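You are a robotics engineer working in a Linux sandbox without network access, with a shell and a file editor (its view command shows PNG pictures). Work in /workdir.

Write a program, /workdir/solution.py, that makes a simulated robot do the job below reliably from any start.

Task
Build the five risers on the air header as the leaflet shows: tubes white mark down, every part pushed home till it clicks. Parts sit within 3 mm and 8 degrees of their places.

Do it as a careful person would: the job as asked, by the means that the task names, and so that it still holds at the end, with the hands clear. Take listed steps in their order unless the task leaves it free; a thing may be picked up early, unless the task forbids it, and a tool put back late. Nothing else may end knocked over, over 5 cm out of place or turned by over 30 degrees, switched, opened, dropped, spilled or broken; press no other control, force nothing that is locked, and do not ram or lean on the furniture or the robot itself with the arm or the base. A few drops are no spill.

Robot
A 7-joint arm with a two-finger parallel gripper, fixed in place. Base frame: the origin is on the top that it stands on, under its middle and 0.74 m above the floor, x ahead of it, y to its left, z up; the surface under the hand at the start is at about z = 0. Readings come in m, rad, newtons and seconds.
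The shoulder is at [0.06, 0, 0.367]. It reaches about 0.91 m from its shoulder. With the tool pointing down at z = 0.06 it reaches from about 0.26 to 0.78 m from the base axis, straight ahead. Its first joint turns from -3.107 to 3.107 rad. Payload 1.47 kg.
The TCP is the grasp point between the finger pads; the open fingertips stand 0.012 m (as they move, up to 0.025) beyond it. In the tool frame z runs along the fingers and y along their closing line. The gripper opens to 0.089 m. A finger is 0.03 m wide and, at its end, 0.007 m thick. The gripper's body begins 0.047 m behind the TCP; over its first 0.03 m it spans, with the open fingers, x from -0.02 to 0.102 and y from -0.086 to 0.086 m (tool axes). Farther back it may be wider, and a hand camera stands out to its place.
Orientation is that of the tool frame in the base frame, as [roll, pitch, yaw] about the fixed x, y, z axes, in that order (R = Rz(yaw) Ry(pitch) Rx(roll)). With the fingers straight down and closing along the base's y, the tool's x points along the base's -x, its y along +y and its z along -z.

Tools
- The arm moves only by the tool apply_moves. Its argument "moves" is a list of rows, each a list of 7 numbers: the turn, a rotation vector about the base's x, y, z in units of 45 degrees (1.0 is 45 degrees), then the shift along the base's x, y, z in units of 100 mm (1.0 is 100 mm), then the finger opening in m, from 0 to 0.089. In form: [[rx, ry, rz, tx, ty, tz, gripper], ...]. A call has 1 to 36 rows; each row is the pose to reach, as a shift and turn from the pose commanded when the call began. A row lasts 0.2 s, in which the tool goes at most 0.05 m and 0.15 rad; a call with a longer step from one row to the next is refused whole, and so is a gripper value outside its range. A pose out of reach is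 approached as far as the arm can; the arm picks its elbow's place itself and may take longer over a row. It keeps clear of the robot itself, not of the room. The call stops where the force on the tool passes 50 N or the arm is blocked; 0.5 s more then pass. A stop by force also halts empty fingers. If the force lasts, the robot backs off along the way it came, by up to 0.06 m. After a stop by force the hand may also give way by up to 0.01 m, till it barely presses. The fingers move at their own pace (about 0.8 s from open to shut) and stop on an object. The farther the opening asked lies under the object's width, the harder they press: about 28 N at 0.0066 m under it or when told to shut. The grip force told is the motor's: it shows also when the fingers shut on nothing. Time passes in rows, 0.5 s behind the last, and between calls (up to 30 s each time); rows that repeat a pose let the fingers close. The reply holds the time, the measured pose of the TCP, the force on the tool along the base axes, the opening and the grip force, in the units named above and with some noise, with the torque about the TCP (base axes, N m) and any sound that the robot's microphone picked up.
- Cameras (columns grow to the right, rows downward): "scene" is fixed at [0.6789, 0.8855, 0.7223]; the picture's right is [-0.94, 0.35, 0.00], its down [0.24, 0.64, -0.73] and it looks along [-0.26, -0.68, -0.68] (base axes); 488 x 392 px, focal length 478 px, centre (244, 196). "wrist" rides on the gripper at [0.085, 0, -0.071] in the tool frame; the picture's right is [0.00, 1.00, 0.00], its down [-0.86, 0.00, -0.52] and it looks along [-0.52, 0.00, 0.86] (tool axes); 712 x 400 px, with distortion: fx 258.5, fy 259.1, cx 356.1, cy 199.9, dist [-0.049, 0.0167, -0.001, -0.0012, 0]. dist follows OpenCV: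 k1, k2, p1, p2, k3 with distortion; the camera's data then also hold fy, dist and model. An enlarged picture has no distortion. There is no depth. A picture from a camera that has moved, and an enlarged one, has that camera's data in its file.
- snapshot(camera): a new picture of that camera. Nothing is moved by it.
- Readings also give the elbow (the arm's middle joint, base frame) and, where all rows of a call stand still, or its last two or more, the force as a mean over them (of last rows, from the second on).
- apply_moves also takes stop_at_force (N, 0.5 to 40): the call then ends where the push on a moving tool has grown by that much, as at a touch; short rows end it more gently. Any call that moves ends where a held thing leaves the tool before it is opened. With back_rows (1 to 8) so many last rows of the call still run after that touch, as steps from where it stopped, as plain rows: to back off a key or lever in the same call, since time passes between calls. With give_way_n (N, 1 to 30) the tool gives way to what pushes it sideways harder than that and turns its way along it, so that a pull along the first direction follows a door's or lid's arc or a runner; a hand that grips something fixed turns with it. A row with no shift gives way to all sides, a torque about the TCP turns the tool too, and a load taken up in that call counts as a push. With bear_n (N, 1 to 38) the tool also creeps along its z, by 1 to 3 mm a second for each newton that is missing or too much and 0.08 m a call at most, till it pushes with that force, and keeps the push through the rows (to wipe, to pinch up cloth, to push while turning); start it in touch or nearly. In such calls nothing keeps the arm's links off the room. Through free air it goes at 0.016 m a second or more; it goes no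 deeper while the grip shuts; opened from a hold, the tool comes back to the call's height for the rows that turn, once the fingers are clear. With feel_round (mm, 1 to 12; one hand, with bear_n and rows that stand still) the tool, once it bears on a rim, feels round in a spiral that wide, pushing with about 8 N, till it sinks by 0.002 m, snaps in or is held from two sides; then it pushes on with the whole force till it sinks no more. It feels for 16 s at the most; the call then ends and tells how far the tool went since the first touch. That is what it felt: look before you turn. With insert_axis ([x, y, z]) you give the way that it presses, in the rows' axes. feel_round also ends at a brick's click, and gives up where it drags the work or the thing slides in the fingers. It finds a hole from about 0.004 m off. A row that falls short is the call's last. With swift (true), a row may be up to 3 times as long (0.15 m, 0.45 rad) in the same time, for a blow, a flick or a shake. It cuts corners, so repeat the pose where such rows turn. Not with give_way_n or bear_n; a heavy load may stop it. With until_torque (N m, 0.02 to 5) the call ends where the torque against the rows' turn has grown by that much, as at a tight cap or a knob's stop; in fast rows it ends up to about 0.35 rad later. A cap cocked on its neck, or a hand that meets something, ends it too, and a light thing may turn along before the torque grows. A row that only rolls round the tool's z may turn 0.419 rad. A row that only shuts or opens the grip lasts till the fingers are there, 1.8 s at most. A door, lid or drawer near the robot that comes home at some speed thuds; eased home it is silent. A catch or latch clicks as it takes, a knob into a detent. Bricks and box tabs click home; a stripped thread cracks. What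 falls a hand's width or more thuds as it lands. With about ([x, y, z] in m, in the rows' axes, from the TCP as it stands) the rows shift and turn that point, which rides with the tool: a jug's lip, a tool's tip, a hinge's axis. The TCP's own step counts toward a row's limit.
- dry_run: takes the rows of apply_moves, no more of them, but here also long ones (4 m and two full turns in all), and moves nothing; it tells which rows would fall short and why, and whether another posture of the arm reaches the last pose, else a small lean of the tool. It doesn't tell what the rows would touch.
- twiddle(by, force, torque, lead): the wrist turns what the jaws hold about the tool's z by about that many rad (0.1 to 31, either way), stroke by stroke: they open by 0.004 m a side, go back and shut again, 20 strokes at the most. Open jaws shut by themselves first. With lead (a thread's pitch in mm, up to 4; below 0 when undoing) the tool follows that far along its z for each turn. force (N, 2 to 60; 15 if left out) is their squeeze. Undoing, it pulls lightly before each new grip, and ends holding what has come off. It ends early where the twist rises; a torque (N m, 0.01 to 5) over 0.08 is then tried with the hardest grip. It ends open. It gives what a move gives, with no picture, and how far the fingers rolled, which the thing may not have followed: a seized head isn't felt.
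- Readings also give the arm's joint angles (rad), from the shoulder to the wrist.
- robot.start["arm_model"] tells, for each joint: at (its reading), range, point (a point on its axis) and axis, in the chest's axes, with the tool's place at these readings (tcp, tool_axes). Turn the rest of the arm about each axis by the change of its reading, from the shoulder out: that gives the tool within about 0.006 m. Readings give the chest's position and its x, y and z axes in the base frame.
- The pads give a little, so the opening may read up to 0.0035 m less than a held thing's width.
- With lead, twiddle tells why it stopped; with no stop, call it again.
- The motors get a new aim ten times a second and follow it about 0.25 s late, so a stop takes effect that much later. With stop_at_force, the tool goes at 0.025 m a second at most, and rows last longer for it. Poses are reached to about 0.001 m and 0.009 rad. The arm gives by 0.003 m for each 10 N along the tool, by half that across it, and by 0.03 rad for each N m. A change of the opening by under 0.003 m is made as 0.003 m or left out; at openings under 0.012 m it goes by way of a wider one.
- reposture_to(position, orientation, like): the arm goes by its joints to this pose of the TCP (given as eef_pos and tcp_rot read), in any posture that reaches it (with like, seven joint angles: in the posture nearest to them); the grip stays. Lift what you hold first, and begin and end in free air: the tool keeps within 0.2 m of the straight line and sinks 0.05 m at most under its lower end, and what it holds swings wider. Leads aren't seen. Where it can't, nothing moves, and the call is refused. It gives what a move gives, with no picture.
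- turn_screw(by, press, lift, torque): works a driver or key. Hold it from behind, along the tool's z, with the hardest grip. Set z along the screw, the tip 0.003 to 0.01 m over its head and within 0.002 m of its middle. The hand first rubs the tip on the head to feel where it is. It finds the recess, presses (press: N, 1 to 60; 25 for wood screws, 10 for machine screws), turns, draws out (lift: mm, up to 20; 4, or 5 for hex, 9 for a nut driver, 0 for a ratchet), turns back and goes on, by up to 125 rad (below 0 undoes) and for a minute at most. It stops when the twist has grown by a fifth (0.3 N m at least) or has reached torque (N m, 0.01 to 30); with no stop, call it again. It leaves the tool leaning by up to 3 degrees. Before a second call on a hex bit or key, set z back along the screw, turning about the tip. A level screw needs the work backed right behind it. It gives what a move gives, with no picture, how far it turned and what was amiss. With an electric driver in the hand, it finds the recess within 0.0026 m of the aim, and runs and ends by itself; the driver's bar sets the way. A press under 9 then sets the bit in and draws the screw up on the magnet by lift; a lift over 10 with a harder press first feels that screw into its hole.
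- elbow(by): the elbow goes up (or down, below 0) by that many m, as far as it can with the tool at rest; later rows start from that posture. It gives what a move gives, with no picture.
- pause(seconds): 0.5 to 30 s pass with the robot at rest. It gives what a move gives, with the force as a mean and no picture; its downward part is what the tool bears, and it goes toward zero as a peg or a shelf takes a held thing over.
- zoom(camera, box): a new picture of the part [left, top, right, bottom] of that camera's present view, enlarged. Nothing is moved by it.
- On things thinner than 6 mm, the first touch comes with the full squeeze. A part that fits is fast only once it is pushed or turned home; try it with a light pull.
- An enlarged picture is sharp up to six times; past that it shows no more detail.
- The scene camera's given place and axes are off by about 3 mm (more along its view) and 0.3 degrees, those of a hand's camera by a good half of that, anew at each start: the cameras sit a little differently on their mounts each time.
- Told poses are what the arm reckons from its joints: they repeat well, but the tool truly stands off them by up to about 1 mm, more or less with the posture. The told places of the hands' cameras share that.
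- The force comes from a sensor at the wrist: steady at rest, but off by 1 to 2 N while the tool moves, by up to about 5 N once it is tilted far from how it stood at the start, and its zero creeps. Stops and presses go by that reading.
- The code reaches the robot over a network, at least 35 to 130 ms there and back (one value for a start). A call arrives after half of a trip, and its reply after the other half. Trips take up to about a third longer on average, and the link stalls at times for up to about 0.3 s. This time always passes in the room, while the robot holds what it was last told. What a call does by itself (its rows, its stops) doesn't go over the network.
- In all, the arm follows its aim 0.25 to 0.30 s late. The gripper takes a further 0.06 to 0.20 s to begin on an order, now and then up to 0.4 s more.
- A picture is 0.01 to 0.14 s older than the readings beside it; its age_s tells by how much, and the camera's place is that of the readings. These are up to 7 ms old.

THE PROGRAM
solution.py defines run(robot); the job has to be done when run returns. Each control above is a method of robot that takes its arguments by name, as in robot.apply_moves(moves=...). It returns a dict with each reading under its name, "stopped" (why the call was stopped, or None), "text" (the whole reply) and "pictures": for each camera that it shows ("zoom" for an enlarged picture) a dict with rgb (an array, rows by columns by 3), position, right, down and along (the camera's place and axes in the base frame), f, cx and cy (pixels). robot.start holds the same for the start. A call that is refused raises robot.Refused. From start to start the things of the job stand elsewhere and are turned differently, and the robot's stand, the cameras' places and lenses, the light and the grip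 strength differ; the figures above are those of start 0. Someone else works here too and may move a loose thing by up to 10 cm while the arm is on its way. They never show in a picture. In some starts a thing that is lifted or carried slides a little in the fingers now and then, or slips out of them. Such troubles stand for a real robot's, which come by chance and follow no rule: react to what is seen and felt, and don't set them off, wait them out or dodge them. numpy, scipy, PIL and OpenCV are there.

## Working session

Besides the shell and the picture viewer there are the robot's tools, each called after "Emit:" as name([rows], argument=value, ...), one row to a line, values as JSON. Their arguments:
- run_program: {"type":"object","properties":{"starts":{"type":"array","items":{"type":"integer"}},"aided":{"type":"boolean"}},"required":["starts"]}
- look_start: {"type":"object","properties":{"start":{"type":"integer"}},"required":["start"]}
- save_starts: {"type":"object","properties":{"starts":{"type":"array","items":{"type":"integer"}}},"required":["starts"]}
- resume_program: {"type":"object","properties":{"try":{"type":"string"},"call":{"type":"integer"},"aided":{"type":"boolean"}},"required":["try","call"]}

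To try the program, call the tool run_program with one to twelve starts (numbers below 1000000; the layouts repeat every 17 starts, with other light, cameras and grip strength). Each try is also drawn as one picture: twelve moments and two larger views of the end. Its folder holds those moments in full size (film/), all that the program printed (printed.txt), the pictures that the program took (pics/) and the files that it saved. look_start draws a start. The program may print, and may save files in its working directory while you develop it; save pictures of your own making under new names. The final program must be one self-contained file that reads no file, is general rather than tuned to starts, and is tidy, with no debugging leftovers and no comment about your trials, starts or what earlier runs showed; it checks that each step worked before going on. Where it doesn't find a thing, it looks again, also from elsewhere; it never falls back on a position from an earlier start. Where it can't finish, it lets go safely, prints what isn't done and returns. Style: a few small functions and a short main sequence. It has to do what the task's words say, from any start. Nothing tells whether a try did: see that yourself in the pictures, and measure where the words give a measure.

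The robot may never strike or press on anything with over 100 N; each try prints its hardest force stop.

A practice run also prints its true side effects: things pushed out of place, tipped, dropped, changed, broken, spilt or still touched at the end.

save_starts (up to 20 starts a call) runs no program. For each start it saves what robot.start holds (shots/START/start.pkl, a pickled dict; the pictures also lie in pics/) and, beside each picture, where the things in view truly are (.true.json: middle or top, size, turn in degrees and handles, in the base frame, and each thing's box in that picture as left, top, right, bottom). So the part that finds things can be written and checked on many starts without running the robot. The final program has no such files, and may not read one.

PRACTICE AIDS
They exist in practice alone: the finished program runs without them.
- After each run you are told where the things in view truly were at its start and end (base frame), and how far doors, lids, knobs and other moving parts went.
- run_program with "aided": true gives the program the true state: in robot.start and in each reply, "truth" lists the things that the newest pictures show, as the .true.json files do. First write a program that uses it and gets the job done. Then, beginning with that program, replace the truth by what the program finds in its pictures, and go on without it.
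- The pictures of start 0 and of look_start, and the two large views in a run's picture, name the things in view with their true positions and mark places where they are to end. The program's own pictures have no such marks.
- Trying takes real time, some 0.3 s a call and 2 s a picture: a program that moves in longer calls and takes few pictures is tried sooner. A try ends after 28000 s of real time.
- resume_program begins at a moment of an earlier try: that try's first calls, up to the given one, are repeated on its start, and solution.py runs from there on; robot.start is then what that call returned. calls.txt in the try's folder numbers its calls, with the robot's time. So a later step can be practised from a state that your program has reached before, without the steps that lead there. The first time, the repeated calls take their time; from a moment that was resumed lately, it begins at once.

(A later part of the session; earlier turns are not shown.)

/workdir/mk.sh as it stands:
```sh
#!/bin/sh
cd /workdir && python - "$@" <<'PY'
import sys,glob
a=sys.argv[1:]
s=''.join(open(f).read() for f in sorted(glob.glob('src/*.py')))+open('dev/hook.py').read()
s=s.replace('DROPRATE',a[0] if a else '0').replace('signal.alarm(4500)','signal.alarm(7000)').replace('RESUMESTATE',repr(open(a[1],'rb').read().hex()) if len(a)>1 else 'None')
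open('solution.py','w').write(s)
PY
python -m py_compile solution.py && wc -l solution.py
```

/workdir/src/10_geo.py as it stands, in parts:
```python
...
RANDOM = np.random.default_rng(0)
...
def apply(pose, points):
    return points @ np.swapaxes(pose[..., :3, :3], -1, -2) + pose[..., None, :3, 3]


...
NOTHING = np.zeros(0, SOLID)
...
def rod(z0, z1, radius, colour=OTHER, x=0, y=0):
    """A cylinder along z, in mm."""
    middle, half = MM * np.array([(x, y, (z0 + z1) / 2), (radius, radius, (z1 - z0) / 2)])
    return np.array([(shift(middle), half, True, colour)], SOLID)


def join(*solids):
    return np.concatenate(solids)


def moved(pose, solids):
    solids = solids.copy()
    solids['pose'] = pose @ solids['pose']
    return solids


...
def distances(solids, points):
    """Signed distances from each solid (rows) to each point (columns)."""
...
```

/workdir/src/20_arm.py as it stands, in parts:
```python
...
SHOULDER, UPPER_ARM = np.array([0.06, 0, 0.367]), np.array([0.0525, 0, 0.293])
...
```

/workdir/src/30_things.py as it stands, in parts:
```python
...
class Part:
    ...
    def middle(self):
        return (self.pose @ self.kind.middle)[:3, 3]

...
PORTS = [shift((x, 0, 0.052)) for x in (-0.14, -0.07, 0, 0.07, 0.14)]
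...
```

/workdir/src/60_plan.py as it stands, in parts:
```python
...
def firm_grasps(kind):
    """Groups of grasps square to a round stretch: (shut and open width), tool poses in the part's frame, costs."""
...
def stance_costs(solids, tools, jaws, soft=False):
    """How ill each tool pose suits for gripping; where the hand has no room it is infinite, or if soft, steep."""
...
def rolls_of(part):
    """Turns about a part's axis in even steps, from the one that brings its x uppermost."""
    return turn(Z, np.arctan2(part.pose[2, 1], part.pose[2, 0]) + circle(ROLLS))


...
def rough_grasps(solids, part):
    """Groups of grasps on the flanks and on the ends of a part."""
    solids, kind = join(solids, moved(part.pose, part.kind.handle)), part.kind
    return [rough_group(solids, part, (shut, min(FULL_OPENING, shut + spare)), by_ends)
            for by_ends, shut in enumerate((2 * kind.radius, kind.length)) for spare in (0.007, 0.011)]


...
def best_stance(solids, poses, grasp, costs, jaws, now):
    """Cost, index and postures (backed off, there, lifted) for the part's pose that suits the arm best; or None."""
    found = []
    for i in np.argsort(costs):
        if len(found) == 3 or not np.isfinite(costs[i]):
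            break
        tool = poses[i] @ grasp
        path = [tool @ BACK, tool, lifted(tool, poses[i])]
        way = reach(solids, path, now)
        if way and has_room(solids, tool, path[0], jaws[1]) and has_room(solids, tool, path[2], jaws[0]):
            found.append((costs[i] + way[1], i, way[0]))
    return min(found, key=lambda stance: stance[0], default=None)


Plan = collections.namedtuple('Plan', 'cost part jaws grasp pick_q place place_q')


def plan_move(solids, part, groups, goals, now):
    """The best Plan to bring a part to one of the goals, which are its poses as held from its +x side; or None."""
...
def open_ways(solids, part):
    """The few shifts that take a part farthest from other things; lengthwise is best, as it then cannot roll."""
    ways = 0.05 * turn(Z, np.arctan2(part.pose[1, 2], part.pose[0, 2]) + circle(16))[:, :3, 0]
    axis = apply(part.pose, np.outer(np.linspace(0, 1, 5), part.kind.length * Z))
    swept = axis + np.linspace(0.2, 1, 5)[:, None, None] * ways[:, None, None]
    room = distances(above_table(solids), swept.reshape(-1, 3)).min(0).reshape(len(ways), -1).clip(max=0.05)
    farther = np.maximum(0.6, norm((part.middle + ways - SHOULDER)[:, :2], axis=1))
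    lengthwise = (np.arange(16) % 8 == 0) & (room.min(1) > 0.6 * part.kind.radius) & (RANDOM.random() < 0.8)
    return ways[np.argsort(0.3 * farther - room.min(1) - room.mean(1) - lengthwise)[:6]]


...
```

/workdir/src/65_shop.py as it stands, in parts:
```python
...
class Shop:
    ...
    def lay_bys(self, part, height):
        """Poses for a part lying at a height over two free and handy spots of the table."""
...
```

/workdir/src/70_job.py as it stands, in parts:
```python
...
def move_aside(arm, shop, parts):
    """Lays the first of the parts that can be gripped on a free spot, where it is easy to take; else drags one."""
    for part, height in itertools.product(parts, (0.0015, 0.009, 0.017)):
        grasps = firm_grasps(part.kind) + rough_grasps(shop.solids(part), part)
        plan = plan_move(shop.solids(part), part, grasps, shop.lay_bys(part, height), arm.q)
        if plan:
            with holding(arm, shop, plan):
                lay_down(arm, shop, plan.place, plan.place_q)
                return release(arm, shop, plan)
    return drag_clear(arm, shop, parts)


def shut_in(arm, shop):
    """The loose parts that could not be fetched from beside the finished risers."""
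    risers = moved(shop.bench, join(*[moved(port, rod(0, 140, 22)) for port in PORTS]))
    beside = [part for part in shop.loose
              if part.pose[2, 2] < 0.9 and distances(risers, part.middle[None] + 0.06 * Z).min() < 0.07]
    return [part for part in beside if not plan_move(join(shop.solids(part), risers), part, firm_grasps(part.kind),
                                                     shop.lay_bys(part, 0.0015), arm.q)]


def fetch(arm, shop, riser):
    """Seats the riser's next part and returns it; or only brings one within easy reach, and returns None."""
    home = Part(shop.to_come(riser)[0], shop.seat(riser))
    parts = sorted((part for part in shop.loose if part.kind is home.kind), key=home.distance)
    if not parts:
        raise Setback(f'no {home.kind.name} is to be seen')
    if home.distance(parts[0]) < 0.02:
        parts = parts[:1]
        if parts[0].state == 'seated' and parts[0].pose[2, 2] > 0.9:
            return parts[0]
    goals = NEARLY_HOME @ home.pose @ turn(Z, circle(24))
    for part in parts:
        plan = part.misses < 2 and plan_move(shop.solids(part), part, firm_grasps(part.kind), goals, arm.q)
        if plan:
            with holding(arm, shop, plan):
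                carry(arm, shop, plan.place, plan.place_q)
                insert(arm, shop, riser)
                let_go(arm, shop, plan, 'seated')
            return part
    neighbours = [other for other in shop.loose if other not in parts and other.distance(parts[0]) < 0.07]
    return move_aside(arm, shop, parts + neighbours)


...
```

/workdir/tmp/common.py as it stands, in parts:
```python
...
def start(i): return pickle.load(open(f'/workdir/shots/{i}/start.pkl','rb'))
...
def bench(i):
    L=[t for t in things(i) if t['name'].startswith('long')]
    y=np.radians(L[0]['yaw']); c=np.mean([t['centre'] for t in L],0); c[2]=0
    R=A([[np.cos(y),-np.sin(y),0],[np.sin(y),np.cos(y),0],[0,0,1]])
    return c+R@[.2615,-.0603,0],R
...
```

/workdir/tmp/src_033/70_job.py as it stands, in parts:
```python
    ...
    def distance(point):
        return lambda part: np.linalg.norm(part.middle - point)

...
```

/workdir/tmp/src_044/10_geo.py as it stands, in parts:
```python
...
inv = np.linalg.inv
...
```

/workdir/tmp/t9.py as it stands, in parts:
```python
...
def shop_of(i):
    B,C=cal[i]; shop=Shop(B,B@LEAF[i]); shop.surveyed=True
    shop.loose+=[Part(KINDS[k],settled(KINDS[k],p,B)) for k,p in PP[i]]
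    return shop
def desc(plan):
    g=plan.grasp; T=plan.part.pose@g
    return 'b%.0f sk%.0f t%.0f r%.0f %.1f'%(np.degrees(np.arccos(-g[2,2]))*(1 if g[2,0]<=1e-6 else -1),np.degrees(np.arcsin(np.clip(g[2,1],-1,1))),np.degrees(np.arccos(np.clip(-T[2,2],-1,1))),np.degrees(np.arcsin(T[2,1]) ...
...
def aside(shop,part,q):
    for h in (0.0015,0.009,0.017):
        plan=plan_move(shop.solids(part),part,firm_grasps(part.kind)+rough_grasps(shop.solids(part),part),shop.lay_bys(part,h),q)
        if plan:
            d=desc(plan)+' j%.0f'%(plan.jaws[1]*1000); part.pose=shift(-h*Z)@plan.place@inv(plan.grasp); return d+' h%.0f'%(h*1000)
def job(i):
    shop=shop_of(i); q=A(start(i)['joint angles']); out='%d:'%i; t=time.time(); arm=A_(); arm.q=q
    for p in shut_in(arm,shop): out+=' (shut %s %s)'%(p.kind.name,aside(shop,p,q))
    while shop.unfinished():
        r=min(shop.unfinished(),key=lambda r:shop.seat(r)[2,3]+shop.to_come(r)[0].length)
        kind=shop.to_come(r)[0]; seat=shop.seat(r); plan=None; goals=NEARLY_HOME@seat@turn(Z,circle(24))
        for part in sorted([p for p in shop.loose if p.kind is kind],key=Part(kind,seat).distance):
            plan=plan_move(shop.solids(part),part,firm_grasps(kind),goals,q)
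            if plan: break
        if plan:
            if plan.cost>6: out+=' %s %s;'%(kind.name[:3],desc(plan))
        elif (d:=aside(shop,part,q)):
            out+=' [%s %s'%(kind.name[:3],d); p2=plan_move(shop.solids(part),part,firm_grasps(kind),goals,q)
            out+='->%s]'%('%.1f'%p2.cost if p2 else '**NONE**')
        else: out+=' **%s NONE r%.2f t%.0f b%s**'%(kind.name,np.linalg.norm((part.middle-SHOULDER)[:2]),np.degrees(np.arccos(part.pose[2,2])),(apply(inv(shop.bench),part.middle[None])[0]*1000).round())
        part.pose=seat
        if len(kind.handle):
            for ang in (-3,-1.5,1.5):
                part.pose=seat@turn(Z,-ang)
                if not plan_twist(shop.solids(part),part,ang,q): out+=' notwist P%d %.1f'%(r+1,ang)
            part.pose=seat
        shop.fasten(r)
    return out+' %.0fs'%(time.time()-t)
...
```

```bash
cd /workdir; export OMP_NUM_THREADS=1 OPENBLAS_NUM_THREADS=1; cat tmp/lib.py | head -40; time python tmp/t9.py
```

```text
import sys,time,glob; sys.path.insert(0,'/workdir/tmp')
from common import *
import common
tbench=common.bench
for _f in sorted(glob.glob('/workdir/src/*.py')): exec(compile(open(_f).read(),_f,'exec'))
def true_bench(i): c,R=tbench(i); return frame(c,R)
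def draw(view,solids,img=None,col=(0,255,0),k=1):
    img=np.ascontiguousarray(view.smooth[:,:,::-1].astype(np.uint8)) if img is None else img
    for P in hull_points(solids):
        if ((P-view.eye)@view.pose[:3,2]).min()<.01: continue
        u=(view.project(P)+.5)*k-.5
        if np.abs(u).max()<1e4: cv2.polylines(img,[cv2.convexHull((u*16).astype(np.int32))],True,col,1,cv2.LINE_AA,4)
    return img
PAL=A([(90,130,160),(255,80,0),(0,0,255),(0,200,0),(0,230,255),(0,0,0),(255,255,255),(160,160,160),(200,0,200)],np.uint8)
def load(f,camera=None):
    p=pickle.load(open(f,'rb')); p['rgb']=cv2.imdecode(p['png'],1)
    v=View(p,p['view'] if camera is None else p['tool']@camera); v.tag=p['tag']; v.tool=p['tool']; v.raw=p; v.opening=p['opening']; v.explain(moved(v.tool,hand_shape(v.opening)),0); return v
def views(i,tag,camera=None):
    out=[]
    for f in sorted(glob.glob(f'/workdir/survey/{i}/v*.pkl')):
        if pickle.load(open(f,'rb'))['tag'].startswith(tag): out.append(load(f,camera))
    return out
def first(i): return pickle.load(open(f'/workdir/survey/{i}/first.pkl','rb'))
def bgr(v): return np.ascontiguousarray(v.smooth[:,:,::-1].astype(np.uint8))

def show(view,rods,half=None,k=None,span=1,size=300,centre=None,others=NOTHING):
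    c=rods['pose'][:,:3,3].mean(0) if centre is None else centre; z=(c-view.eye)@view.pose[:3,2]; half=half or .04
    u=view.project(c); k=size/2/(half*view.focal/z)
    M=A([[k,0,size/2-k*u[0]],[0,k,size/2-k*u[1]]]); im=cv2.warpAffine(bgr(view),M,(size,size),flags=cv2.INTER_CUBIC)
    P,W,o,w,tr=edges(view,rods,span*MM,others); w=tr
    for p,ww in zip(view.project(P)@M[:,:2].T+M[:,2],w): cv2.circle(im,tuple((p*16).astype(int)),14,(0,255,0) if ww>.1 else (255,0,255),-1,cv2.LINE_AA,4)
    return im

ALL=dict(KINDS,port=PORT)
class FakeArm:
    def __init__(s,pose): s.pose=pose; s.load=None
0: red b45 sk0 t45 r0 6.3; red b105 sk-0 t15 r0 9.3; [sil b89 sk86 t53 r-3 9.5 j59 h2->3.6] 26s
1: (shut silencer b-90 sk90 t9 r9 5.1 j59 h2) [whi b-135 sk0 t45 r0 4.5 j31 h2->4.1] [end b-135 sk0 t45 r0 4.1 j31 h2->3.9] 36s
2: (shut green valve b-105 sk0 t15 r-0 3.3 j31 h2) 30s
3: (shut dust plug b90 sk0 t0 r0 4.8 j28 h2) whi b-90 sk0 t0 r-0 6.3; [red b82 sk-80 t53 r-0 10.9 j67 h2->5.6] 28s
4: [whi b-105 sk0 t15 r-0 3.8 j31 h2->6.3] end b-90 sk0 t0 r-0 6.1; red b75 sk0 t15 r0 6.2; [red b-90 sk-90 t51 r0 8.0 j63 h2->4.0] 33s
5: gre b75 sk0 t15 r0 6.9; end b-90 sk0 t0 r-0 6.7; red b75 sk0 t15 r0 6.9; [gau b105 sk-0 t75 r0 6.0 j31 h9->2.6] 34s
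6: [end b-120 sk0 t30 r-0 5.0 j31 h2->4.2] red b-105 sk0 t15 r-0 8.1; sil b-75 sk0 t29 r-0 6.6; **coupler NONE r0.82 t90 b[ 315. -105.   10.]** [dus b-115 sk-0 t26 r-6 8.4 j28 h2->5.2] 38s
7: (shut green valve b-105 sk0 t15 r-0 2.3 j31 h2) [end b-90 sk-90 t1 r-0 4.7 j37 h2->3.5] [red b85 sk83 t29 r-2 8.7 j63 h2->5.3] 35s
8: [cou b90 sk-90 t28 r0 6.3 j71 h2->3.9] 27s
9: (shut silencer b-91 sk-71 t5 r4 6.5 j63 h2) red b75 sk0 t15 r0 6.3; [cou b-90 sk90 t33 r-0 6.1 j67 h2->3.5] 31s
10: (shut green valve b75 sk0 t15 r-0 2.8 j31 h2) [whi b-120 sk0 t30 r-0 4.3 j31 h2->4.6] [end b-90 sk90 t41 r-0 7.9 j37 h2->4.3] red b60 sk0 t30 r0 6.9; [red b-94 sk-82 t40 r1 8.1 j67 h2->5.1] cou b45 sk0 t45 r0 6.3; 37s
11: (shut red valve b90 sk-90 t17 r0 5.8 j63 h2) [cou b90 sk-90 t34 r0 5.4 j67 h2->3.5] 33s
12: whi b60 sk0 t30 r0 6.3; [end b-90 sk88 t61 r-2 7.2 j33 h2->3.5] cou b-105 sk0 t15 r-0 7.0; 30s
13: (shut coupler b-90 sk90 t24 r-0 5.1 j71 h2) [red b90 sk-90 t30 r0 5.5 j63 h2->3.9] [red b89 sk84 t14 r-14 9.6 j67 h2->4.5] [dus b120 sk-0 t60 r-0 6.8 j28 h9->5.3] 43s
14: (shut coupler b-90 sk0 t0 r-0 2.6 j31 h2) gre b-90 sk0 t0 r-0 9.5; whi b-75 sk0 t15 r-0 9.3; red b-90 sk0 t0 r-0 7.7; 30s
15: [end b-90 sk90 t39 r-0 5.8 j33 h2->4.1] [sil b90 sk-88 t46 r4 6.3 j59 h2->3.5] [cou b90 sk-90 t12 r0 5.1 j71 h2->2.9] [cou b72 sk-68 t54 r0 12.4 j71 h2->3.1] 30s
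16: whi b-90 sk0 t0 r-0 7.6; red b60 sk0 t30 r0 6.3; 23s
real	4m35.252s
user	7m24.850s
sys	1m34.218s
```

```bash
cd /workdir; export OMP_NUM_THREADS=1 OPENBLAS_NUM_THREADS=1; cat > tmp/t39.py <<'E'
from t9 import *
shop=shop_of(6); q=A(start(6)['joint angles'])
print('bench',shop.bench[:3,3],np.degrees(np.arctan2(shop.bench[1,0],shop.bench[0,0])))
for p in shop.loose:
    if p.state!='racked': print(p.kind.name,p.middle.round(3),apply(inv(shop.bench),p.middle[None])[0].round(3),p.pose[:3,2].round(2),round(norm((p.middle-SHOULDER)[:2]),3))
part=max([p for p in shop.loose if p.kind.name=='coupler'],key=lambda p:norm((p.middle-SHOULDER)[:2])); old=part.pose
risers = moved(shop.bench, join(*[moved(port, rod(0, 140, 22)) for port in PORTS]))
for extra in (NOTHING,risers):
  for k in range(2):
    solids=join(shop.solids(part),extra)
    groups=firm_grasps(part.kind)+rough_grasps(solids,part)
    rolls=rolls_of(part); n=0
    for jaws,grasps,costs in groups:
        picks=stance_costs(solids, part.pose@rolls@grasps[:,None], jaws); n+=np.isfinite(picks).sum()
    plan=plan_move(solids,part,groups,shop.lay_bys(part,0.0015),q)
    print(len(extra),n,plan and desc(plan), plan and plan.pick_q.round(2))
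E
cd tmp; cd ..; python tmp/t39.py
```

```text
bench [ 0.233 -0.46   0.   ] -45.16661738866955
white valve [ 0.3   -0.667  0.01 ] [ 0.195 -0.098  0.01 ] [-0.2   0.98  0.  ] 0.709
coupler [ 0.381 -0.757  0.011] [ 0.315 -0.105  0.01 ] [ 0.24 -0.97 -0.  ] 0.823
red valve [ 0.375 -0.462  0.011] [0.102 0.1   0.01 ] [-0.75 -0.66 -0.  ] 0.559
red valve [ 0.138 -0.452  0.011] [-0.072 -0.062  0.01 ] [ 1.  -0.1  0. ] 0.459
green valve [ 0.178 -0.496  0.011] [-0.013 -0.065  0.01 ] [0.92 0.4  0.  ] 0.51
gauge [ 0.119 -0.594  0.022] [ 0.015 -0.175  0.022] [ 0. -0.  1.] 0.596
silencer [ 0.36  -0.523  0.013] [0.135 0.045 0.013] [ 0.96  0.17 -0.24] 0.603
coupler [ 0.425 -0.502  0.011] [0.165 0.106 0.01 ] [-0.76  0.65  0.  ] 0.621
dust plug [ 0.38  -0.695  0.009] [ 0.271 -0.062  0.009] [-0.63 -0.77  0.  ] 0.765
end cap [ 0.344 -0.703  0.011] [ 0.251 -0.093  0.01 ] [ 0.99 -0.17 -0.  ] 0.758
dust plug [ 0.517 -0.446  0.01 ] [0.191 0.211 0.01 ] [ 0. -0.  1.] 0.639
0 148 b-120 sk0 t30 r-0 4.2 [-1.11  1.11 -0.06  1.26 -0.18  0.27  0.37]
0 148 b-120 sk0 t30 r-0 4.2 [-1.11  1.11 -0.06  1.26 -0.18  0.27  0.37]
5 147 None None
5 148 None None
```

```bash
cd /workdir; export OMP_NUM_THREADS=1 OPENBLAS_NUM_THREADS=1; cat > tmp/t40.py <<'E'
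from t9 import *
def job(i):
    shop=shop_of(i); q=A(start(i)['joint angles']); out='%d:'%i
    risers = moved(shop.bench, join(*[moved(port, rod(0, 140, 22)) for port in PORTS]))
    for part in shop.loose:
        if part.state=='racked': continue
        d0=distances(risers, part.middle[None] + 0.06 * Z).min(); d1=distances(risers, np.linspace(part.middle + 0.06 * Z, SHOULDER, 30)).min()
        f=lambda extra: plan_move(join(shop.solids(part), extra), part, firm_grasps(part.kind), shop.lay_bys(part, 0.0015), q)
        if not f(risers):
            out+=' [%s up%.1f d%.3f/%.3f r%.2f now %s]'%(part.kind.name,part.pose[2,2],d0,d1,norm((part.middle-SHOULDER)[:2]),bool(f(NOTHING)))
    return out
if __name__=='__main__':
    from multiprocessing import Pool
    with Pool(2) as pool:
        for r in pool.imap(job,range(17)): print(r,flush=True)
E
time python tmp/t40.py
```

```text
0: [silencer up-0.1 d0.259/0.259 r0.10 now False] [dust plug up1.0 d0.096/-0.002 r0.57 now False] [dust plug up1.0 d0.293/0.274 r0.31 now False]
1: [silencer up0.2 d0.022/0.022 r0.32 now False] [dust plug up1.0 d0.130/0.095 r0.44 now False] [dust plug up1.0 d0.153/0.153 r0.28 now False]
2: [green valve up0.0 d0.021/0.021 r0.39 now True] [dust plug up1.0 d0.176/0.176 r0.15 now False] [dust plug up1.0 d0.091/-0.007 r0.44 now False]
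3: [red valve up0.0 d0.245/0.098 r0.83 now False] [dust plug up0.0 d0.021/-0.010 r0.56 now True] [dust plug up1.0 d0.124/0.124 r0.45 now False]
4: [red valve up0.0 d0.253/0.075 r0.83 now False] [dust plug up1.0 d0.219/-0.009 r0.82 now False] [dust plug up1.0 d0.148/-0.003 r0.60 now False]
5: [gauge up-1.0 d0.131/0.131 r0.15 now False] [dust plug up1.0 d0.149/0.149 r0.21 now False] [dust plug up1.0 d0.125/0.125 r0.20 now False]
6: [coupler up-0.0 d0.183/-0.009 r0.82 now True] [dust plug up0.0 d0.123/-0.011 r0.77 now False] [dust plug up1.0 d0.195/0.185 r0.64 now False]
7: [red valve up0.0 d0.139/0.018 r0.76 now False] [green valve up0.0 d0.034/-0.021 r0.45 now True] [dust plug up1.0 d0.197/0.139 r0.73 now False] [dust plug up1.0 d0.043/0.042 r0.49 now False] [end cap up0.0 d0.160/0.151 r0.64 now False]
8: [coupler up0.0 d0.209/0.209 r0.13 now False] [dust plug up1.0 d0.185/0.108 r0.50 now False] [dust plug up1.0 d0.191/0.191 r0.24 now False]
9: [coupler up-0.0 d0.204/0.204 r0.14 now False] [silencer up-0.1 d0.014/-0.016 r0.44 now False] [dust plug up1.0 d0.125/0.125 r0.22 now False] [dust plug up1.0 d0.219/0.219 r0.24 now False]
10: [red valve up0.0 d0.188/-0.013 r0.82 now False] [green valve up-0.0 d0.035/-0.020 r0.45 now True] [end cap up0.0 d0.199/0.018 r0.82 now False] [dust plug up1.0 d0.096/-0.003 r0.68 now False] [dust plug up1.0 d0.198/0.135 r0.74 now False]
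11: [red valve up0.0 d0.048/0.044 r0.58 now False] [coupler up0.0 d0.288/0.162 r0.78 now False] [dust plug up1.0 d0.189/0.082 r0.73 now False] [dust plug up1.0 d0.222/-0.015 r0.80 now False]
12: [end cap up0.0 d0.250/0.250 r0.09 now False] [dust plug up1.0 d0.253/0.148 r0.53 now False] [dust plug up1.0 d0.323/0.280 r0.36 now False]
13: [red valve up-0.0 d0.245/0.245 r0.20 now False] [red valve up-0.2 d0.244/0.244 r0.13 now False] [coupler up0.0 d0.017/0.017 r0.36 now False] [dust plug up-1.0 d0.122/0.122 r0.22 now False] [dust plug up1.0 d0.049/-0.008 r0.56 now False]
14: [coupler up-0.0 d0.051/0.051 r0.40 now True] [dust plug up1.0 d0.065/0.065 r0.48 now False] [dust plug up1.0 d0.069/0.069 r0.31 now False]
15: [silencer up-0.1 d0.194/0.089 r0.78 now False] [coupler up0.0 d0.185/-0.008 r0.81 now True] [coupler up-0.0 d0.203/0.156 r0.72 now False] [dust plug up1.0 d0.052/-0.008 r0.51 now False] [end cap up0.0 d0.255/0.146 r0.80 now False] [dust plug up1.0 d0.122/-0.010 r0.68 now False]
16: [dust plug up1.0 d0.143/0.136 r0.44 now False] [dust plug up1.0 d0.076/0.076 r0.42 now False]
real	1m40.303s
user	2m21.980s
sys	0m44.147s
```

```bash
cd /workdir; export OMP_NUM_THREADS=1 OPENBLAS_NUM_THREADS=1; cp -r src tmp/src_045pre; python - <<'E'
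import re
p='src/70_job.py'; s=open(p).read()
s=s.replace('''    """Lays the first of the parts that can be gripped on a free spot, where it is easy to take; else drags one."""
    for part, height in itertools.product(parts, (0.0015, 0.009, 0.017)):
''','''    """Lays one of the parts, or else a neighbour, on a free spot where it is easy to take; failing that, drags one."""
    parts = parts + [other for other in shop.loose if other not in parts and other.distance(parts[0]) < 0.07]
    for part, height in itertools.product(parts, (0.0015, 0.009, 0.017)):
''')
s=s.replace('''    neighbours = [other for other in shop.loose if other not in parts and other.distance(parts[0]) < 0.07]
    return move_aside(arm, shop, parts + neighbours)
''','''    return move_aside(arm, shop, parts)
''')
s=s.replace('''    """The loose parts that could not be fetched from beside the finished risers."""
    risers = moved(shop.bench, join(*[moved(port, rod(0, 140, 22)) for port in PORTS]))
    beside = [part for part in shop.loose
              if part.pose[2, 2] < 0.9 and distances(risers, part.middle[None] + 0.06 * Z).min() < 0.07]
    return [part for part in beside if not plan_move(join(shop.solids(part), risers), part, firm_grasps(part.kind),
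                                                     shop.lay_bys(part, 0.0015), arm.q)]
''','''    """The loose parts that could not be fetched from beside or beyond the finished risers."""
    risers = moved(shop.bench, join(*[moved(port, rod(0, 140, 22)) for port in PORTS]))
    near = [part for part in shop.loose if part.pose[2, 2] < 0.9
            and distances(risers, np.linspace(part.middle + 0.06 * Z, SHOULDER, 30)).min() < 0.07]
    return [part for part in near if not plan_move(join(shop.solids(part), risers), part, firm_grasps(part.kind),
                                                   shop.lay_bys(part, 0.0015), arm.q)]
''')
open(p,'w').write(s)
p='src/60_plan.py'; s=open(p).read()
s=s.replace('''    lengthwise = (np.arange(16) % 8 == 0) & (room.min(1) > 0.6 * part.kind.radius) & (RANDOM.random() < 0.8)
''','''    lengthwise = (np.arange(16) % 8 == 0) & (room.min(1) > 0.6 * part.kind.radius) & (farther < 0.75)
    lengthwise &= RANDOM.random() < 0.8
''').replace('default=None)\n\n\n\n\ndef above','default=None)\n\n\ndef above')
open(p,'w').write(s)
p='tmp/t9.py'; s=open(p).read()
s=s.replace('''    for p in shut_in(arm,shop): out+=' (shut %s %s)'%(p.kind.name,aside(shop,p,q))
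''','''    for _ in range(10):
        parts=shut_in(arm,shop)
        if not parts: break
        parts=parts+[o for o in shop.loose if o not in parts and o.distance(parts[0])<.07]
        for p in parts:
            if (d:=aside(shop,p,q)): out+=' (shut %s %s)'%(p.kind.name,d); break
        else: out+=' **shut NONE**'; break
''')
open(p,'w').write(s)
E
tail -c 300 src/60_plan.py | cat -A | tail -4; grep -n -B4 "def above_table" src/60_plan.py; time python tmp/t9.py 3 4 6 7 10 11 13 15
```

```text
        if stance:$
            return stance[2][0], tools[stance[1]], way$
$
$
165-            plans.append(Plan(way[1] + grasp[1, 0], part, (width, width + 0.010), grasp, way[0][0], None, None))
166-    return min(plans, key=lambda plan: plan.cost, default=None)
167-
168-
169:def above_table(solids):
3: (shut dust plug b90 sk0 t0 r0 4.5 j28 h2) whi b-90 sk0 t0 r-0 6.3; [red b83 sk-80 t55 r-2 9.9 j67 h2->5.2] 34s
4: [whi b-105 sk0 t15 r-0 3.8 j31 h2->6.3] end b-90 sk0 t0 r-0 6.1; red b75 sk0 t15 r0 6.2; [red b90 sk-90 t51 r-0 8.2 j63 h2->4.3] 32s
6: (shut coupler b-120 sk0 t30 r-0 4.5 j31 h2) (shut dust plug b-138 sk3 t48 r-0 9.5 j24 h2) [end b-120 sk0 t30 r-0 4.9 j31 h2->4.4] red b-105 sk0 t15 r-0 8.1; red b75 sk0 t15 r0 6.0; sil b-75 sk0 t29 r-0 6.6; 50s
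7: (shut red valve b85 sk82 t47 r0 8.0 j67 h2) (shut green valve b-105 sk0 t15 r-0 2.3 j31 h2) [end b-90 sk90 t3 r-0 4.5 j37 h2->3.8] 44s
10: (shut red valve b-91 sk-85 t45 r2 8.3 j63 h2) (shut green valve b75 sk0 t15 r-0 2.8 j31 h2) (shut end cap b90 sk90 t44 r0 7.8 j33 h2) [whi b-105 sk0 t15 r-0 4.5 j31 h2->4.1] red b60 sk0 t30 r0 6.8; cou b45 sk0 t45 r0 6.3; 52s
11: (shut red valve b90 sk-90 t13 r0 5.3 j63 h2) [cou b-90 sk90 t33 r-0 5.3 j71 h2->3.5] 39s
13: (shut coupler b-90 sk90 t25 r-0 5.0 j71 h2) [red b-90 sk-90 t28 r-0 5.3 j67 h2->3.9] [red b95 sk79 t11 r-9 9.1 j67 h9->4.1] [dus b120 sk-0 t60 r-0 6.8 j28 h9->5.3] 51s
15: (shut coupler b60 sk0 t30 r0 4.5 j29 h2) [end b90 sk-90 t34 r0 5.6 j33 h2->4.0] [sil b90 sk-88 t49 r4 6.3 j59 h2->3.1] [cou b-90 sk-90 t16 r0 5.1 j67 h2->3.6] 38s
real	2m53.811s
user	4m35.332s
sys	0m59.222s
```

```bash
cd /workdir; ./mk.sh 0; rm -rf tmp/src_045pre; cp -r src tmp/src_045
```

```text
1960 solution.py
```

Emit:
run_program(starts=[57,32,27,37,21,64,24,28])

```text
start 57: the program ran to its end; ended at 1722 s after 1151 calls; force stops 0; side effects: none; picture: runs/045_start57/film.png
truly, at the start (base frame, m): short blue tube middle [-0.001, -0.267, 0.031], turned -45.0 degrees; green-banded check valve middle [0.179, -0.497, 0.01], turned 113.0 degrees; short blue tube middle [0.028, -0.295, 0.031], turned -45.0 degrees; push-in gauge middle [0.12, -0.595, 0.022], turned 122.0 degrees; long blue tube middle [0.063, -0.203, 0.044], turned -45.0 degrees; red-handled valve middle [0.139, -0.446, 0.01], turned 84.0 degrees; short blue tube middle [0.056, -0.323, 0.031], turned -45.0 degrees; push-in coupler middle [0.383, -0.758, 0.01], turned 14.0 degrees; yellow dust plug middle [0.381, -0.695, 0.009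], turned 141.0 degrees; long blue tube middle [0.091, -0.231, 0.044], turned -45.0 degrees; black end cap middle [0.346, -0.704, 0.01], turned 80.0 degrees; long blue tube middle [0.12, -0.259, 0.044], turned -45.0 degrees; red-handled valve middle [0.38, -0.466, 0.012], turned 131.0 degrees; short blue tube middle [0.031, -0.235, 0.031], turned -45.0 degrees; push-in coupler middle [0.426, -0.502, 0.01], turned -130.0 degrees; yellow dust plug middle [0.518, -0.446, 0.01], turned -72.0 degrees
truly, at the end (base frame, m): short blue tube middle [0.184, -0.41, 0.164], turned -25.0 degrees; green-banded check valve middle [0.134, -0.361, 0.097], turned 120.0 degrees; short blue tube middle [0.134, -0.36, 0.132], turned -17.0 degrees; push-in gauge middle [0.134, -0.36, 0.164], turned 180.0 degrees; long blue tube middle [0.184, -0.41, 0.075], turned -17.0 degrees; red-handled valve middle [0.179, -0.415, 0.126], turned -43.0 degrees; push-in coupler middle [0.184, -0.41, 0.204], turned 120.0 degrees; yellow dust plug middle [0.283, -0.509, 0.236], turned 0.0 degrees; long blue tube middle [0.233, -0.46, 0.075], turned -177.0 degrees; black end cap middle [0.233, -0.46, 0.111], turned 119.0 degrees; long blue tube middle [0.283, -0.509, 0.075], turned -173.0 degrees; red-handled valve middle [0.278, -0.514, 0.126], turned -45.0 degrees; short blue tube middle [0.283, -0.509, 0.164], turned 175.0 degrees; push-in coupler middle [0.283, -0.509, 0.204], turned 7.0 degrees; yellow dust plug middle [0.184, -0.41, 0.236], turned -46.0 degrees; short blue tube middle [0.332, -0.559, 0.132], turned 179.0 degrees
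setback: the part slipped out of the fingers
setback: the gauge is not where it was thought to be

start 32: the program ran to its end; ended at 1456 s after 953 calls; force stops 0; side effects: none; picture: runs/045_start32/film.png
truly, at the start (base frame, m): short blue tube middle [0.188, -0.239, 0.031], turned 0.0 degrees; green-banded check valve middle [0.478, -0.065, 0.01], turned -42.0 degrees; short blue tube middle [0.228, -0.239, 0.031], turned 0.0 degrees; push-in gauge middle [0.69, -0.017, 0.022], turned 170.0 degrees; long blue tube middle [0.188, -0.149, 0.044], turned 0.0 degrees; red-handled valve middle [0.783, -0.199, 0.02], turned -130.0 degrees; short blue tube middle [0.268, -0.239, 0.031], turned 0.0 degrees; push-in coupler middle [0.779, -0.041, 0.01], turned 171.0 degrees; yellow dust plug middle [0.648, -0.353, 0.01], turned -72.0 degrees; long blue tube middle [0.228, -0.149, 0.044], turned 0.0 degrees; black end cap middle [0.863, -0.059, 0.01], turned 14.0 degrees; long blue tube middle [0.268, -0.149, 0.044], turned 0.0 degrees; red-handled valve middle [0.725, -0.197, 0.02], turned 171.0 degrees; short blue tube middle [0.188, -0.194, 0.031], turned 0.0 degrees; push-in coupler middle [0.803, -0.325, 0.01], turned -140.0 degrees; yellow dust plug middle [0.484, -0.285, 0.01], turned 107.0 degrees
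truly, at the end (base frame, m): short blue tube middle [0.56, -0.21, 0.164], turned 167.0 degrees; green-banded check valve middle [0.35, -0.21, 0.097], turned 166.0 degrees; short blue tube middle [0.63, -0.21, 0.132], turned -136.0 degrees; push-in gauge middle [0.35, -0.21, 0.164], turned -53.0 degrees; long blue tube middle [0.56, -0.21, 0.075], turned 179.0 degrees; red-handled valve middle [0.56, -0.217, 0.126], turned -2.0 degrees; push-in coupler middle [0.56, -0.21, 0.204], turned 31.0 degrees; yellow dust plug middle [0.56, -0.21, 0.236], turned -80.0 degrees; long blue tube middle [0.49, -0.21, 0.075], turned -52.0 degrees; black end cap middle [0.49, -0.21, 0.111], turned -51.0 degrees; long blue tube middle [0.42, -0.21, 0.075], turned 15.0 degrees; red-handled valve middle [0.42, -0.217, 0.126], turned 1.0 degrees; short blue tube middle [0.42, -0.21, 0.164], turned 30.0 degrees; push-in coupler middle [0.42, -0.21, 0.204], turned -25.0 degrees; yellow dust plug middle [0.42, -0.21, 0.236], turned -171.0 degrees; short blue tube middle [0.35, -0.21, 0.132], turned 15.0 degrees

start 27: the program ran to its end; ended at 1664 s after 1095 calls; force stops 0; side effects: none; picture: runs/045_start27/film.png
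truly, at the start (base frame, m): short blue tube middle [0.247, -0.019, 0.031], turned -45.0 degrees; green-banded check valve middle [0.487, -0.148, 0.01], turned -135.0 degrees; short blue tube middle [0.275, -0.047, 0.031], turned -45.0 degrees; push-in gauge middle [0.368, -0.243, 0.022], turned -18.0 degrees; long blue tube middle [0.31, 0.045, 0.044], turned -45.0 degrees; red-handled valve middle [0.678, -0.368, 0.02], turned -36.0 degrees; short blue tube middle [0.303, -0.076, 0.031], turned -45.0 degrees; push-in coupler middle [0.522, -0.401, 0.01], turned 167.0 degrees; yellow dust plug middle [0.569, -0.531, 0.01], turned -175.0 degrees; long blue tube middle [0.339, 0.016, 0.044], turned -45.0 degrees; black end cap middle [0.737, -0.466, 0.02], turned -31.0 degrees; long blue tube middle [0.367, -0.012, 0.044], turned -45.0 degrees; red-handled valve middle [0.764, -0.401, 0.021], turned -68.0 degrees; short blue tube middle [0.279, 0.013, 0.031], turned -45.0 degrees; push-in coupler middle [0.632, -0.529, 0.01], turned -75.0 degrees; yellow dust plug middle [0.689, -0.266, 0.01], turned -66.0 degrees
truly, at the end (base frame, m): short blue tube middle [0.431, -0.163, 0.164], turned -31.0 degrees; green-banded check valve middle [0.382, -0.113, 0.097], turned -15.0 degrees; short blue tube middle [0.382, -0.113, 0.132], turned -55.0 degrees; push-in gauge middle [0.382, -0.113, 0.164], turned 77.0 degrees; long blue tube middle [0.431, -0.163, 0.075], turned -73.0 degrees; red-handled valve middle [0.526, -0.266, 0.126], turned -46.0 degrees; push-in coupler middle [0.53, -0.261, 0.204], turned 127.0 degrees; yellow dust plug middle [0.431, -0.163, 0.236], turned 12.0 degrees; long blue tube middle [0.481, -0.212, 0.075], turned -102.0 degrees;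 black end cap middle [0.481, -0.212, 0.111], turned 102.0 degrees; long blue tube middle [0.53, -0.262, 0.075], turned 151.0 degrees; red-handled valve middle [0.427, -0.167, 0.126], turned -43.0 degrees; short blue tube middle [0.53, -0.262, 0.164], turned 120.0 degrees; push-in coupler middle [0.431, -0.163, 0.204], turned -74.0 degrees; yellow dust plug middle [0.53, -0.261, 0.236], turned -31.0 degrees; short blue tube middle [0.58, -0.311, 0.132], turned 140.0 degrees
setback: the part slipped out of the fingers
setback: the part slipped out of the fingers
setback: the part slipped out of the fingers

start 37: the program ran to its end; ended at 1378 s after 886 calls; force stops 0; side effects: none; picture: runs/045_start37/film.png
truly, at the start (base frame, m): short blue tube middle [0.188, 0.161, 0.031], turned 0.0 degrees; green-banded check valve middle [0.465, 0.37, 0.01], turned -93.0 degrees; short blue tube middle [0.228, 0.161, 0.031], turned 0.0 degrees; push-in gauge middle [0.696, 0.199, 0.032], turned 41.0 degrees; long blue tube middle [0.188, 0.251, 0.044], turned 0.0 degrees; red-handled valve middle [0.595, 0.349, 0.01], turned -160.0 degrees; short blue tube middle [0.268, 0.161, 0.031], turned 0.0 degrees; push-in coupler middle [0.75, 0.336, 0.01], turned 83.0 degrees; yellow dust plug middle [0.566, 0.232, 0.009], turned 68.0 degrees; long blue tube middle [0.228, 0.251, 0.044], turned 0.0 degrees; black end cap middle [0.516, 0.1, 0.01], turned -70.0 degrees; long blue tube middle [0.268, 0.251, 0.044], turned 0.0 degrees; red-handled valve middle [0.878, 0.095, 0.01], turned -131.0 degrees; short blue tube middle [0.188, 0.206, 0.031], turned 0.0 degrees; push-in coupler middle [0.629, 0.064, 0.01], turned -76.0 degrees; yellow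 dust plug middle [0.509, 0.045, 0.01], turned 66.0 degrees
truly, at the end (base frame, m): short blue tube middle [0.56, 0.19, 0.164], turned -167.0 degrees; green-banded check valve middle [0.35, 0.19, 0.097], turned 30.0 degrees; short blue tube middle [0.63, 0.19, 0.132], turned 159.0 degrees; push-in gauge middle [0.35, 0.19, 0.164], turned 102.0 degrees; long blue tube middle [0.56, 0.19, 0.075], turned 70.0 degrees; red-handled valve middle [0.42, 0.183, 0.126], turned 0.0 degrees; push-in coupler middle [0.56, 0.19, 0.204], turned -9.0 degrees; yellow dust plug middle [0.56, 0.19, 0.236], turned -18.0 degrees; long blue tube middle [0.49, 0.19, 0.075], turned -26.0 degrees; black end cap middle [0.49, 0.19, 0.111], turned 159.0 degrees; long blue tube middle [0.42, 0.19, 0.075], turned 4.0 degrees; red-handled valve middle [0.56, 0.183, 0.126], turned 2.0 degrees; short blue tube middle [0.42, 0.19, 0.164], turned -28.0 degrees; push-in coupler middle [0.42, 0.19, 0.204], turned -135.0 degrees; yellow dust plug middle [0.42, 0.19, 0.236], turned 119.0 degrees; short blue tube middle [0.35, 0.19, 0.132], turned -2.0 degrees

start 21: the program ran to its end; ended at 1699 s after 1172 calls; force stops 0; side effects: none; picture: runs/045_start21/film.png
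truly, at the start (base frame, m): short blue tube middle [0.138, -0.289, 0.031], turned 0.0 degrees; green-banded check valve middle [0.561, -0.112, 0.01], turned -155.0 degrees; short blue tube middle [0.178, -0.289, 0.031], turned 0.0 degrees; push-in gauge middle [0.519, -0.207, 0.018], turned 21.0 degrees; long blue tube middle [0.138, -0.199, 0.044], turned 0.0 degrees; red-handled valve middle [0.322, -0.097, 0.012], turned 122.0 degrees; short blue tube middle [0.218, -0.289, 0.031], turned 0.0 degrees; push-in coupler middle [0.648, -0.133, 0.01], turned -79.0 degrees; yellow dust plug middle [0.776, -0.401, 0.01], turned 9.0 degrees; long blue tube middle [0.178, -0.199, 0.044], turned 0.0 degrees; black end cap middle [0.688, -0.238, 0.02], turned 93.0 degrees; long blue tube middle [0.218, -0.199, 0.044], turned 0.0 degrees; red-handled valve middle [0.848, -0.243, 0.012], turned -7.0 degrees; short blue tube middle [0.138, -0.244, 0.031], turned 0.0 degrees; push-in coupler middle [0.492, -0.158, 0.01], turned 148.0 degrees; yellow dust plug middle [0.477, -0.426, 0.01], turned 149.0 degrees
truly, at the end (base frame, m): short blue tube middle [0.51, -0.26, 0.164], turned -105.0 degrees; green-banded check valve middle [0.3, -0.26, 0.097], turned 166.0 degrees; short blue tube middle [0.58, -0.26, 0.132], turned -165.0 degrees; push-in gauge middle [0.3, -0.26, 0.164], turned 72.0 degrees; long blue tube middle [0.51, -0.26, 0.075], turned 164.0 degrees; red-handled valve middle [0.37, -0.267, 0.126], turned 0.0 degrees; short blue tube middle [0.58, -0.26, 0.062], turned -156.0 degrees; push-in coupler middle [0.51, -0.26, 0.204], turned 15.0 degrees; yellow dust plug middle [0.51, -0.26, 0.236], turned 17.0 degrees; long blue tube middle [0.44, -0.26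, 0.075], turned 64.0 degrees; black end cap middle [0.44, -0.26, 0.111], turned 150.0 degrees; long blue tube middle [0.37, -0.26, 0.075], turned 0.0 degrees; red-handled valve middle [0.51, -0.267, 0.126], turned 1.0 degrees; short blue tube middle [0.37, -0.26, 0.164], turned 30.0 degrees; push-in coupler middle [0.37, -0.26, 0.204], turned 20.0 degrees; yellow dust plug middle [0.37, -0.26, 0.236], turned -116.0 degrees
setback: the part slipped out of the fingers
setback: the red valve could not be gripped
setback: the part slipped out of the fingers
setback: the part slipped out of the fingers
setback: the part slipped out of the fingers
setback: the part slipped out of the fingers

start 64: the program ran to its end; ended at 1660 s after 1074 calls; force stops 0; side effects: none; picture: runs/045_start64/film.png
truly, at the start (base frame, m): short blue tube middle [0.688, 0.46, 0.031], turned -135.0 degrees; green-banded check valve middle [0.569, 0.142, 0.01], turned 76.0 degrees; short blue tube middle [0.66, 0.432, 0.031], turned -135.0 degrees; push-in gauge middle [0.406, 0.264, 0.022], turned 17.0 degrees; long blue tube middle [0.752, 0.397, 0.044], turned -135.0 degrees; red-handled valve middle [0.194, -0.038, 0.015], turned -61.0 degrees; short blue tube middle [0.631, 0.404, 0.031], turned -135.0 degrees; push-in coupler middle [0.489, 0.057, 0.01], turned 89.0 degrees; yellow dust plug middle [0.255, 0.097, 0.01], turned -153.0 degrees; long blue tube middle [0.723, 0.368, 0.044], turned -135.0 degrees; black end cap middle [0.195, 0.038, 0.01], turned 149.0 degrees; long blue tube middle [0.695, 0.34, 0.044], turned -135.0 degrees; red-handled valve middle [0.236, -0.094, 0.01], turned -137.0 degrees; short blue tube middle [0.72, 0.429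, 0.031], turned -135.0 degrees; push-in coupler middle [0.412, 0.092, 0.01], turned 109.0 degrees; yellow dust plug middle [0.578, 0.214, 0.01], turned -59.0 degrees
truly, at the end (base frame, m): short blue tube middle [0.445, 0.177, 0.164], turned 69.0 degrees; green-banded check valve middle [0.594, 0.325, 0.097], turned 59.0 degrees; short blue tube middle [0.396, 0.127, 0.132], turned 72.0 degrees; push-in gauge middle [0.594, 0.325, 0.164], turned 138.0 degrees; long blue tube middle [0.445, 0.177, 0.075], turned 6.0 degrees; red-handled valve middle [0.54, 0.28, 0.126], turned -136.0 degrees; short blue tube middle [0.396, 0.127, 0.062], turned 17.0 degrees; push-in coupler middle [0.445, 0.177, 0.204], turned 25.0 degrees; yellow dust plug middle [0.445, 0.177, 0.236], turned 137.0 degrees; long blue tube middle [0.495, 0.226, 0.075], turned -112.0 degrees; black end cap middle [0.495, 0.226, 0.111], turned 39.0 degrees; long blue tube middle [0.544, 0.276, 0.075], turned -130.0 degrees; red-handled valve middle [0.441, 0.182, 0.126], turned -138.0 degrees; short blue tube middle [0.544, 0.276, 0.164], turned -131.0 degrees; push-in coupler middle [0.544, 0.276, 0.204], turned 76.0 degrees; yellow dust plug middle [0.544, 0.276, 0.236], turned -118.0 degrees
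setback: the red valve is not where it was thought to be

start 24: the program ran to its end; ended at 1548 s after 960 calls; force stops 0; side effects: none; picture: runs/045_start24/film.png
truly, at the start (base frame, m): short blue tube middle [0.188, -0.239, 0.031], turned 0.0 degrees; green-banded check valve middle [0.426, -0.265, 0.01], turned -91.0 degrees; short blue tube middle [0.228, -0.239, 0.031], turned 0.0 degrees; push-in gauge middle [0.661, -0.335, 0.022], turned -98.0 degrees; long blue tube middle [0.188, -0.149, 0.044], turned 0.0 degrees; red-handled valve middle [0.797, -0.216, 0.02], turned -9.0 degrees; short blue tube middle [0.268, -0.239, 0.031], turned 0.0 degrees; push-in coupler middle [0.687, -0.08, 0.01], turned 13.0 degrees; yellow dust plug middle [0.791, -0.062, 0.01], turned -132.0 degrees; long blue tube middle [0.228, -0.149, 0.044], turned 0.0 degrees; black end cap middle [0.699, -0.041, 0.01], turned -137.0 degrees; long blue tube middle [0.268, -0.149, 0.044], turned 0.0 degrees; red-handled valve middle [0.646, -0.04, 0.01], turned 177.0 degrees; short blue tube middle [0.188, -0.194, 0.031], turned 0.0 degrees; push-in coupler middle [0.586, -0.336, 0.01], turned -62.0 degrees; yellow dust plug middle [0.527, -0.154, 0.01], turned 92.0 degrees
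truly, at the end (base frame, m): short blue tube middle [0.56, -0.21, 0.164], turned 166.0 degrees; green-banded check valve middle [0.35, -0.21, 0.097], turned 166.0 degrees; short blue tube middle [0.63, -0.21, 0.132], turned -133.0 degrees; push-in gauge middle [0.35, -0.21, 0.164], turned 60.0 degrees; long blue tube middle [0.56, -0.21, 0.075], turned 174.0 degrees; red-handled valve middle [0.42, -0.217, 0.126], turned 1.0 degrees; short blue tube middle [0.63, -0.21, 0.062], turned -115.0 degrees; push-in coupler middle [0.56, -0.21, 0.204], turned 30.0 degrees; yellow dust plug middle [0.56, -0.21, 0.236], turned 178.0 degrees; long blue tube middle [0.49, -0.21, 0.075], turned -39.0 degrees; black end cap middle [0.49, -0.21, 0.111], turned 167.0 degrees; long blue tube middle [0.42, -0.21, 0.075], turned 24.0 degrees; red-handled valve middle [0.56, -0.217, 0.126], turned 1.0 degrees; short blue tube middle [0.42, -0.21, 0.164], turned 30.0 degrees; push-in coupler middle [0.42, -0.21, 0.204], turned -46.0 degrees; yellow dust plug middle [0.42, -0.21, 0.236], turned 1.0 degrees
setback: the end cap could not be gripped

start 28: the program ran to its end; ended at 1398 s after 900 calls; force stops 0; side effects: none; picture: runs/045_start28/film.png
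truly, at the start (base frame, m): short blue tube middle [0.138, -0.239, 0.031], turned 0.0 degrees; green-banded check valve middle [0.403, -0.102, 0.01], turned -103.0 degrees; short blue tube middle [0.178, -0.239, 0.031], turned 0.0 degrees; push-in gauge middle [0.699, -0.004, 0.022], turned 132.0 degrees; long blue tube middle [0.138, -0.149, 0.044], turned 0.0 degrees; red-handled valve middle [0.621, -0.07, 0.01], turned -32.0 degrees; short blue tube middle [0.218, -0.239, 0.031], turned 0.0 degrees; push-in coupler middle [0.838, -0.039, 0.01], turned 11.0 degrees; yellow dust plug middle [0.781, -0.145, 0.02], turned -23.0 degrees; long blue tube middle [0.178, -0.149, 0.044], turned 0.0 degrees; black end cap middle [0.622, -0.285, 0.01], turned 55.0 degrees; long blue tube middle [0.218, -0.149, 0.044], turned 0.0 degrees; red-handled valve middle [0.612, -0.152, 0.01], turned 180.0 degrees; short blue tube middle [0.138, -0.194, 0.031], turned 0.0 degrees; push-in coupler middle [0.707, -0.19, 0.02], turned -19.0 degrees; yellow dust plug middle [0.805, -0.307, 0.01], turned -129.0 degrees
truly, at the end (base frame, m): short blue tube middle [0.37, -0.21, 0.164], turned 47.0 degrees; green-banded check valve middle [0.3, -0.21, 0.097], turned 166.0 degrees; short blue tube middle [0.3, -0.21, 0.132], turned 17.0 degrees; push-in gauge middle [0.3, -0.21, 0.164], turned -60.0 degrees; long blue tube middle [0.37, -0.21, 0.075], turned 43.0 degrees; red-handled valve middle [0.51, -0.217, 0.126], turned 1.0 degrees; short blue tube middle [0.3, -0.21, 0.062], turned 26.0 degrees; push-in coupler middle [0.37, -0.21, 0.204], turned -80.0 degrees; yellow dust plug middle [0.51, -0.21, 0.236], turned -28.0 degrees; long blue tube middle [0.44, -0.21, 0.075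], turned 30.0 degrees; black end cap middle [0.44, -0.21, 0.111], turned 160.0 degrees; long blue tube middle [0.51, -0.21, 0.075], turned -136.0 degrees; red-handled valve middle [0.37, -0.217, 0.126], turned 1.0 degrees; short blue tube middle [0.51, -0.21, 0.164], turned -164.0 degrees; push-in coupler middle [0.51, -0.21, 0.204], turned 1.0 degrees; yellow dust plug middle [0.37, -0.21, 0.236], turned 89.0 degrees
```

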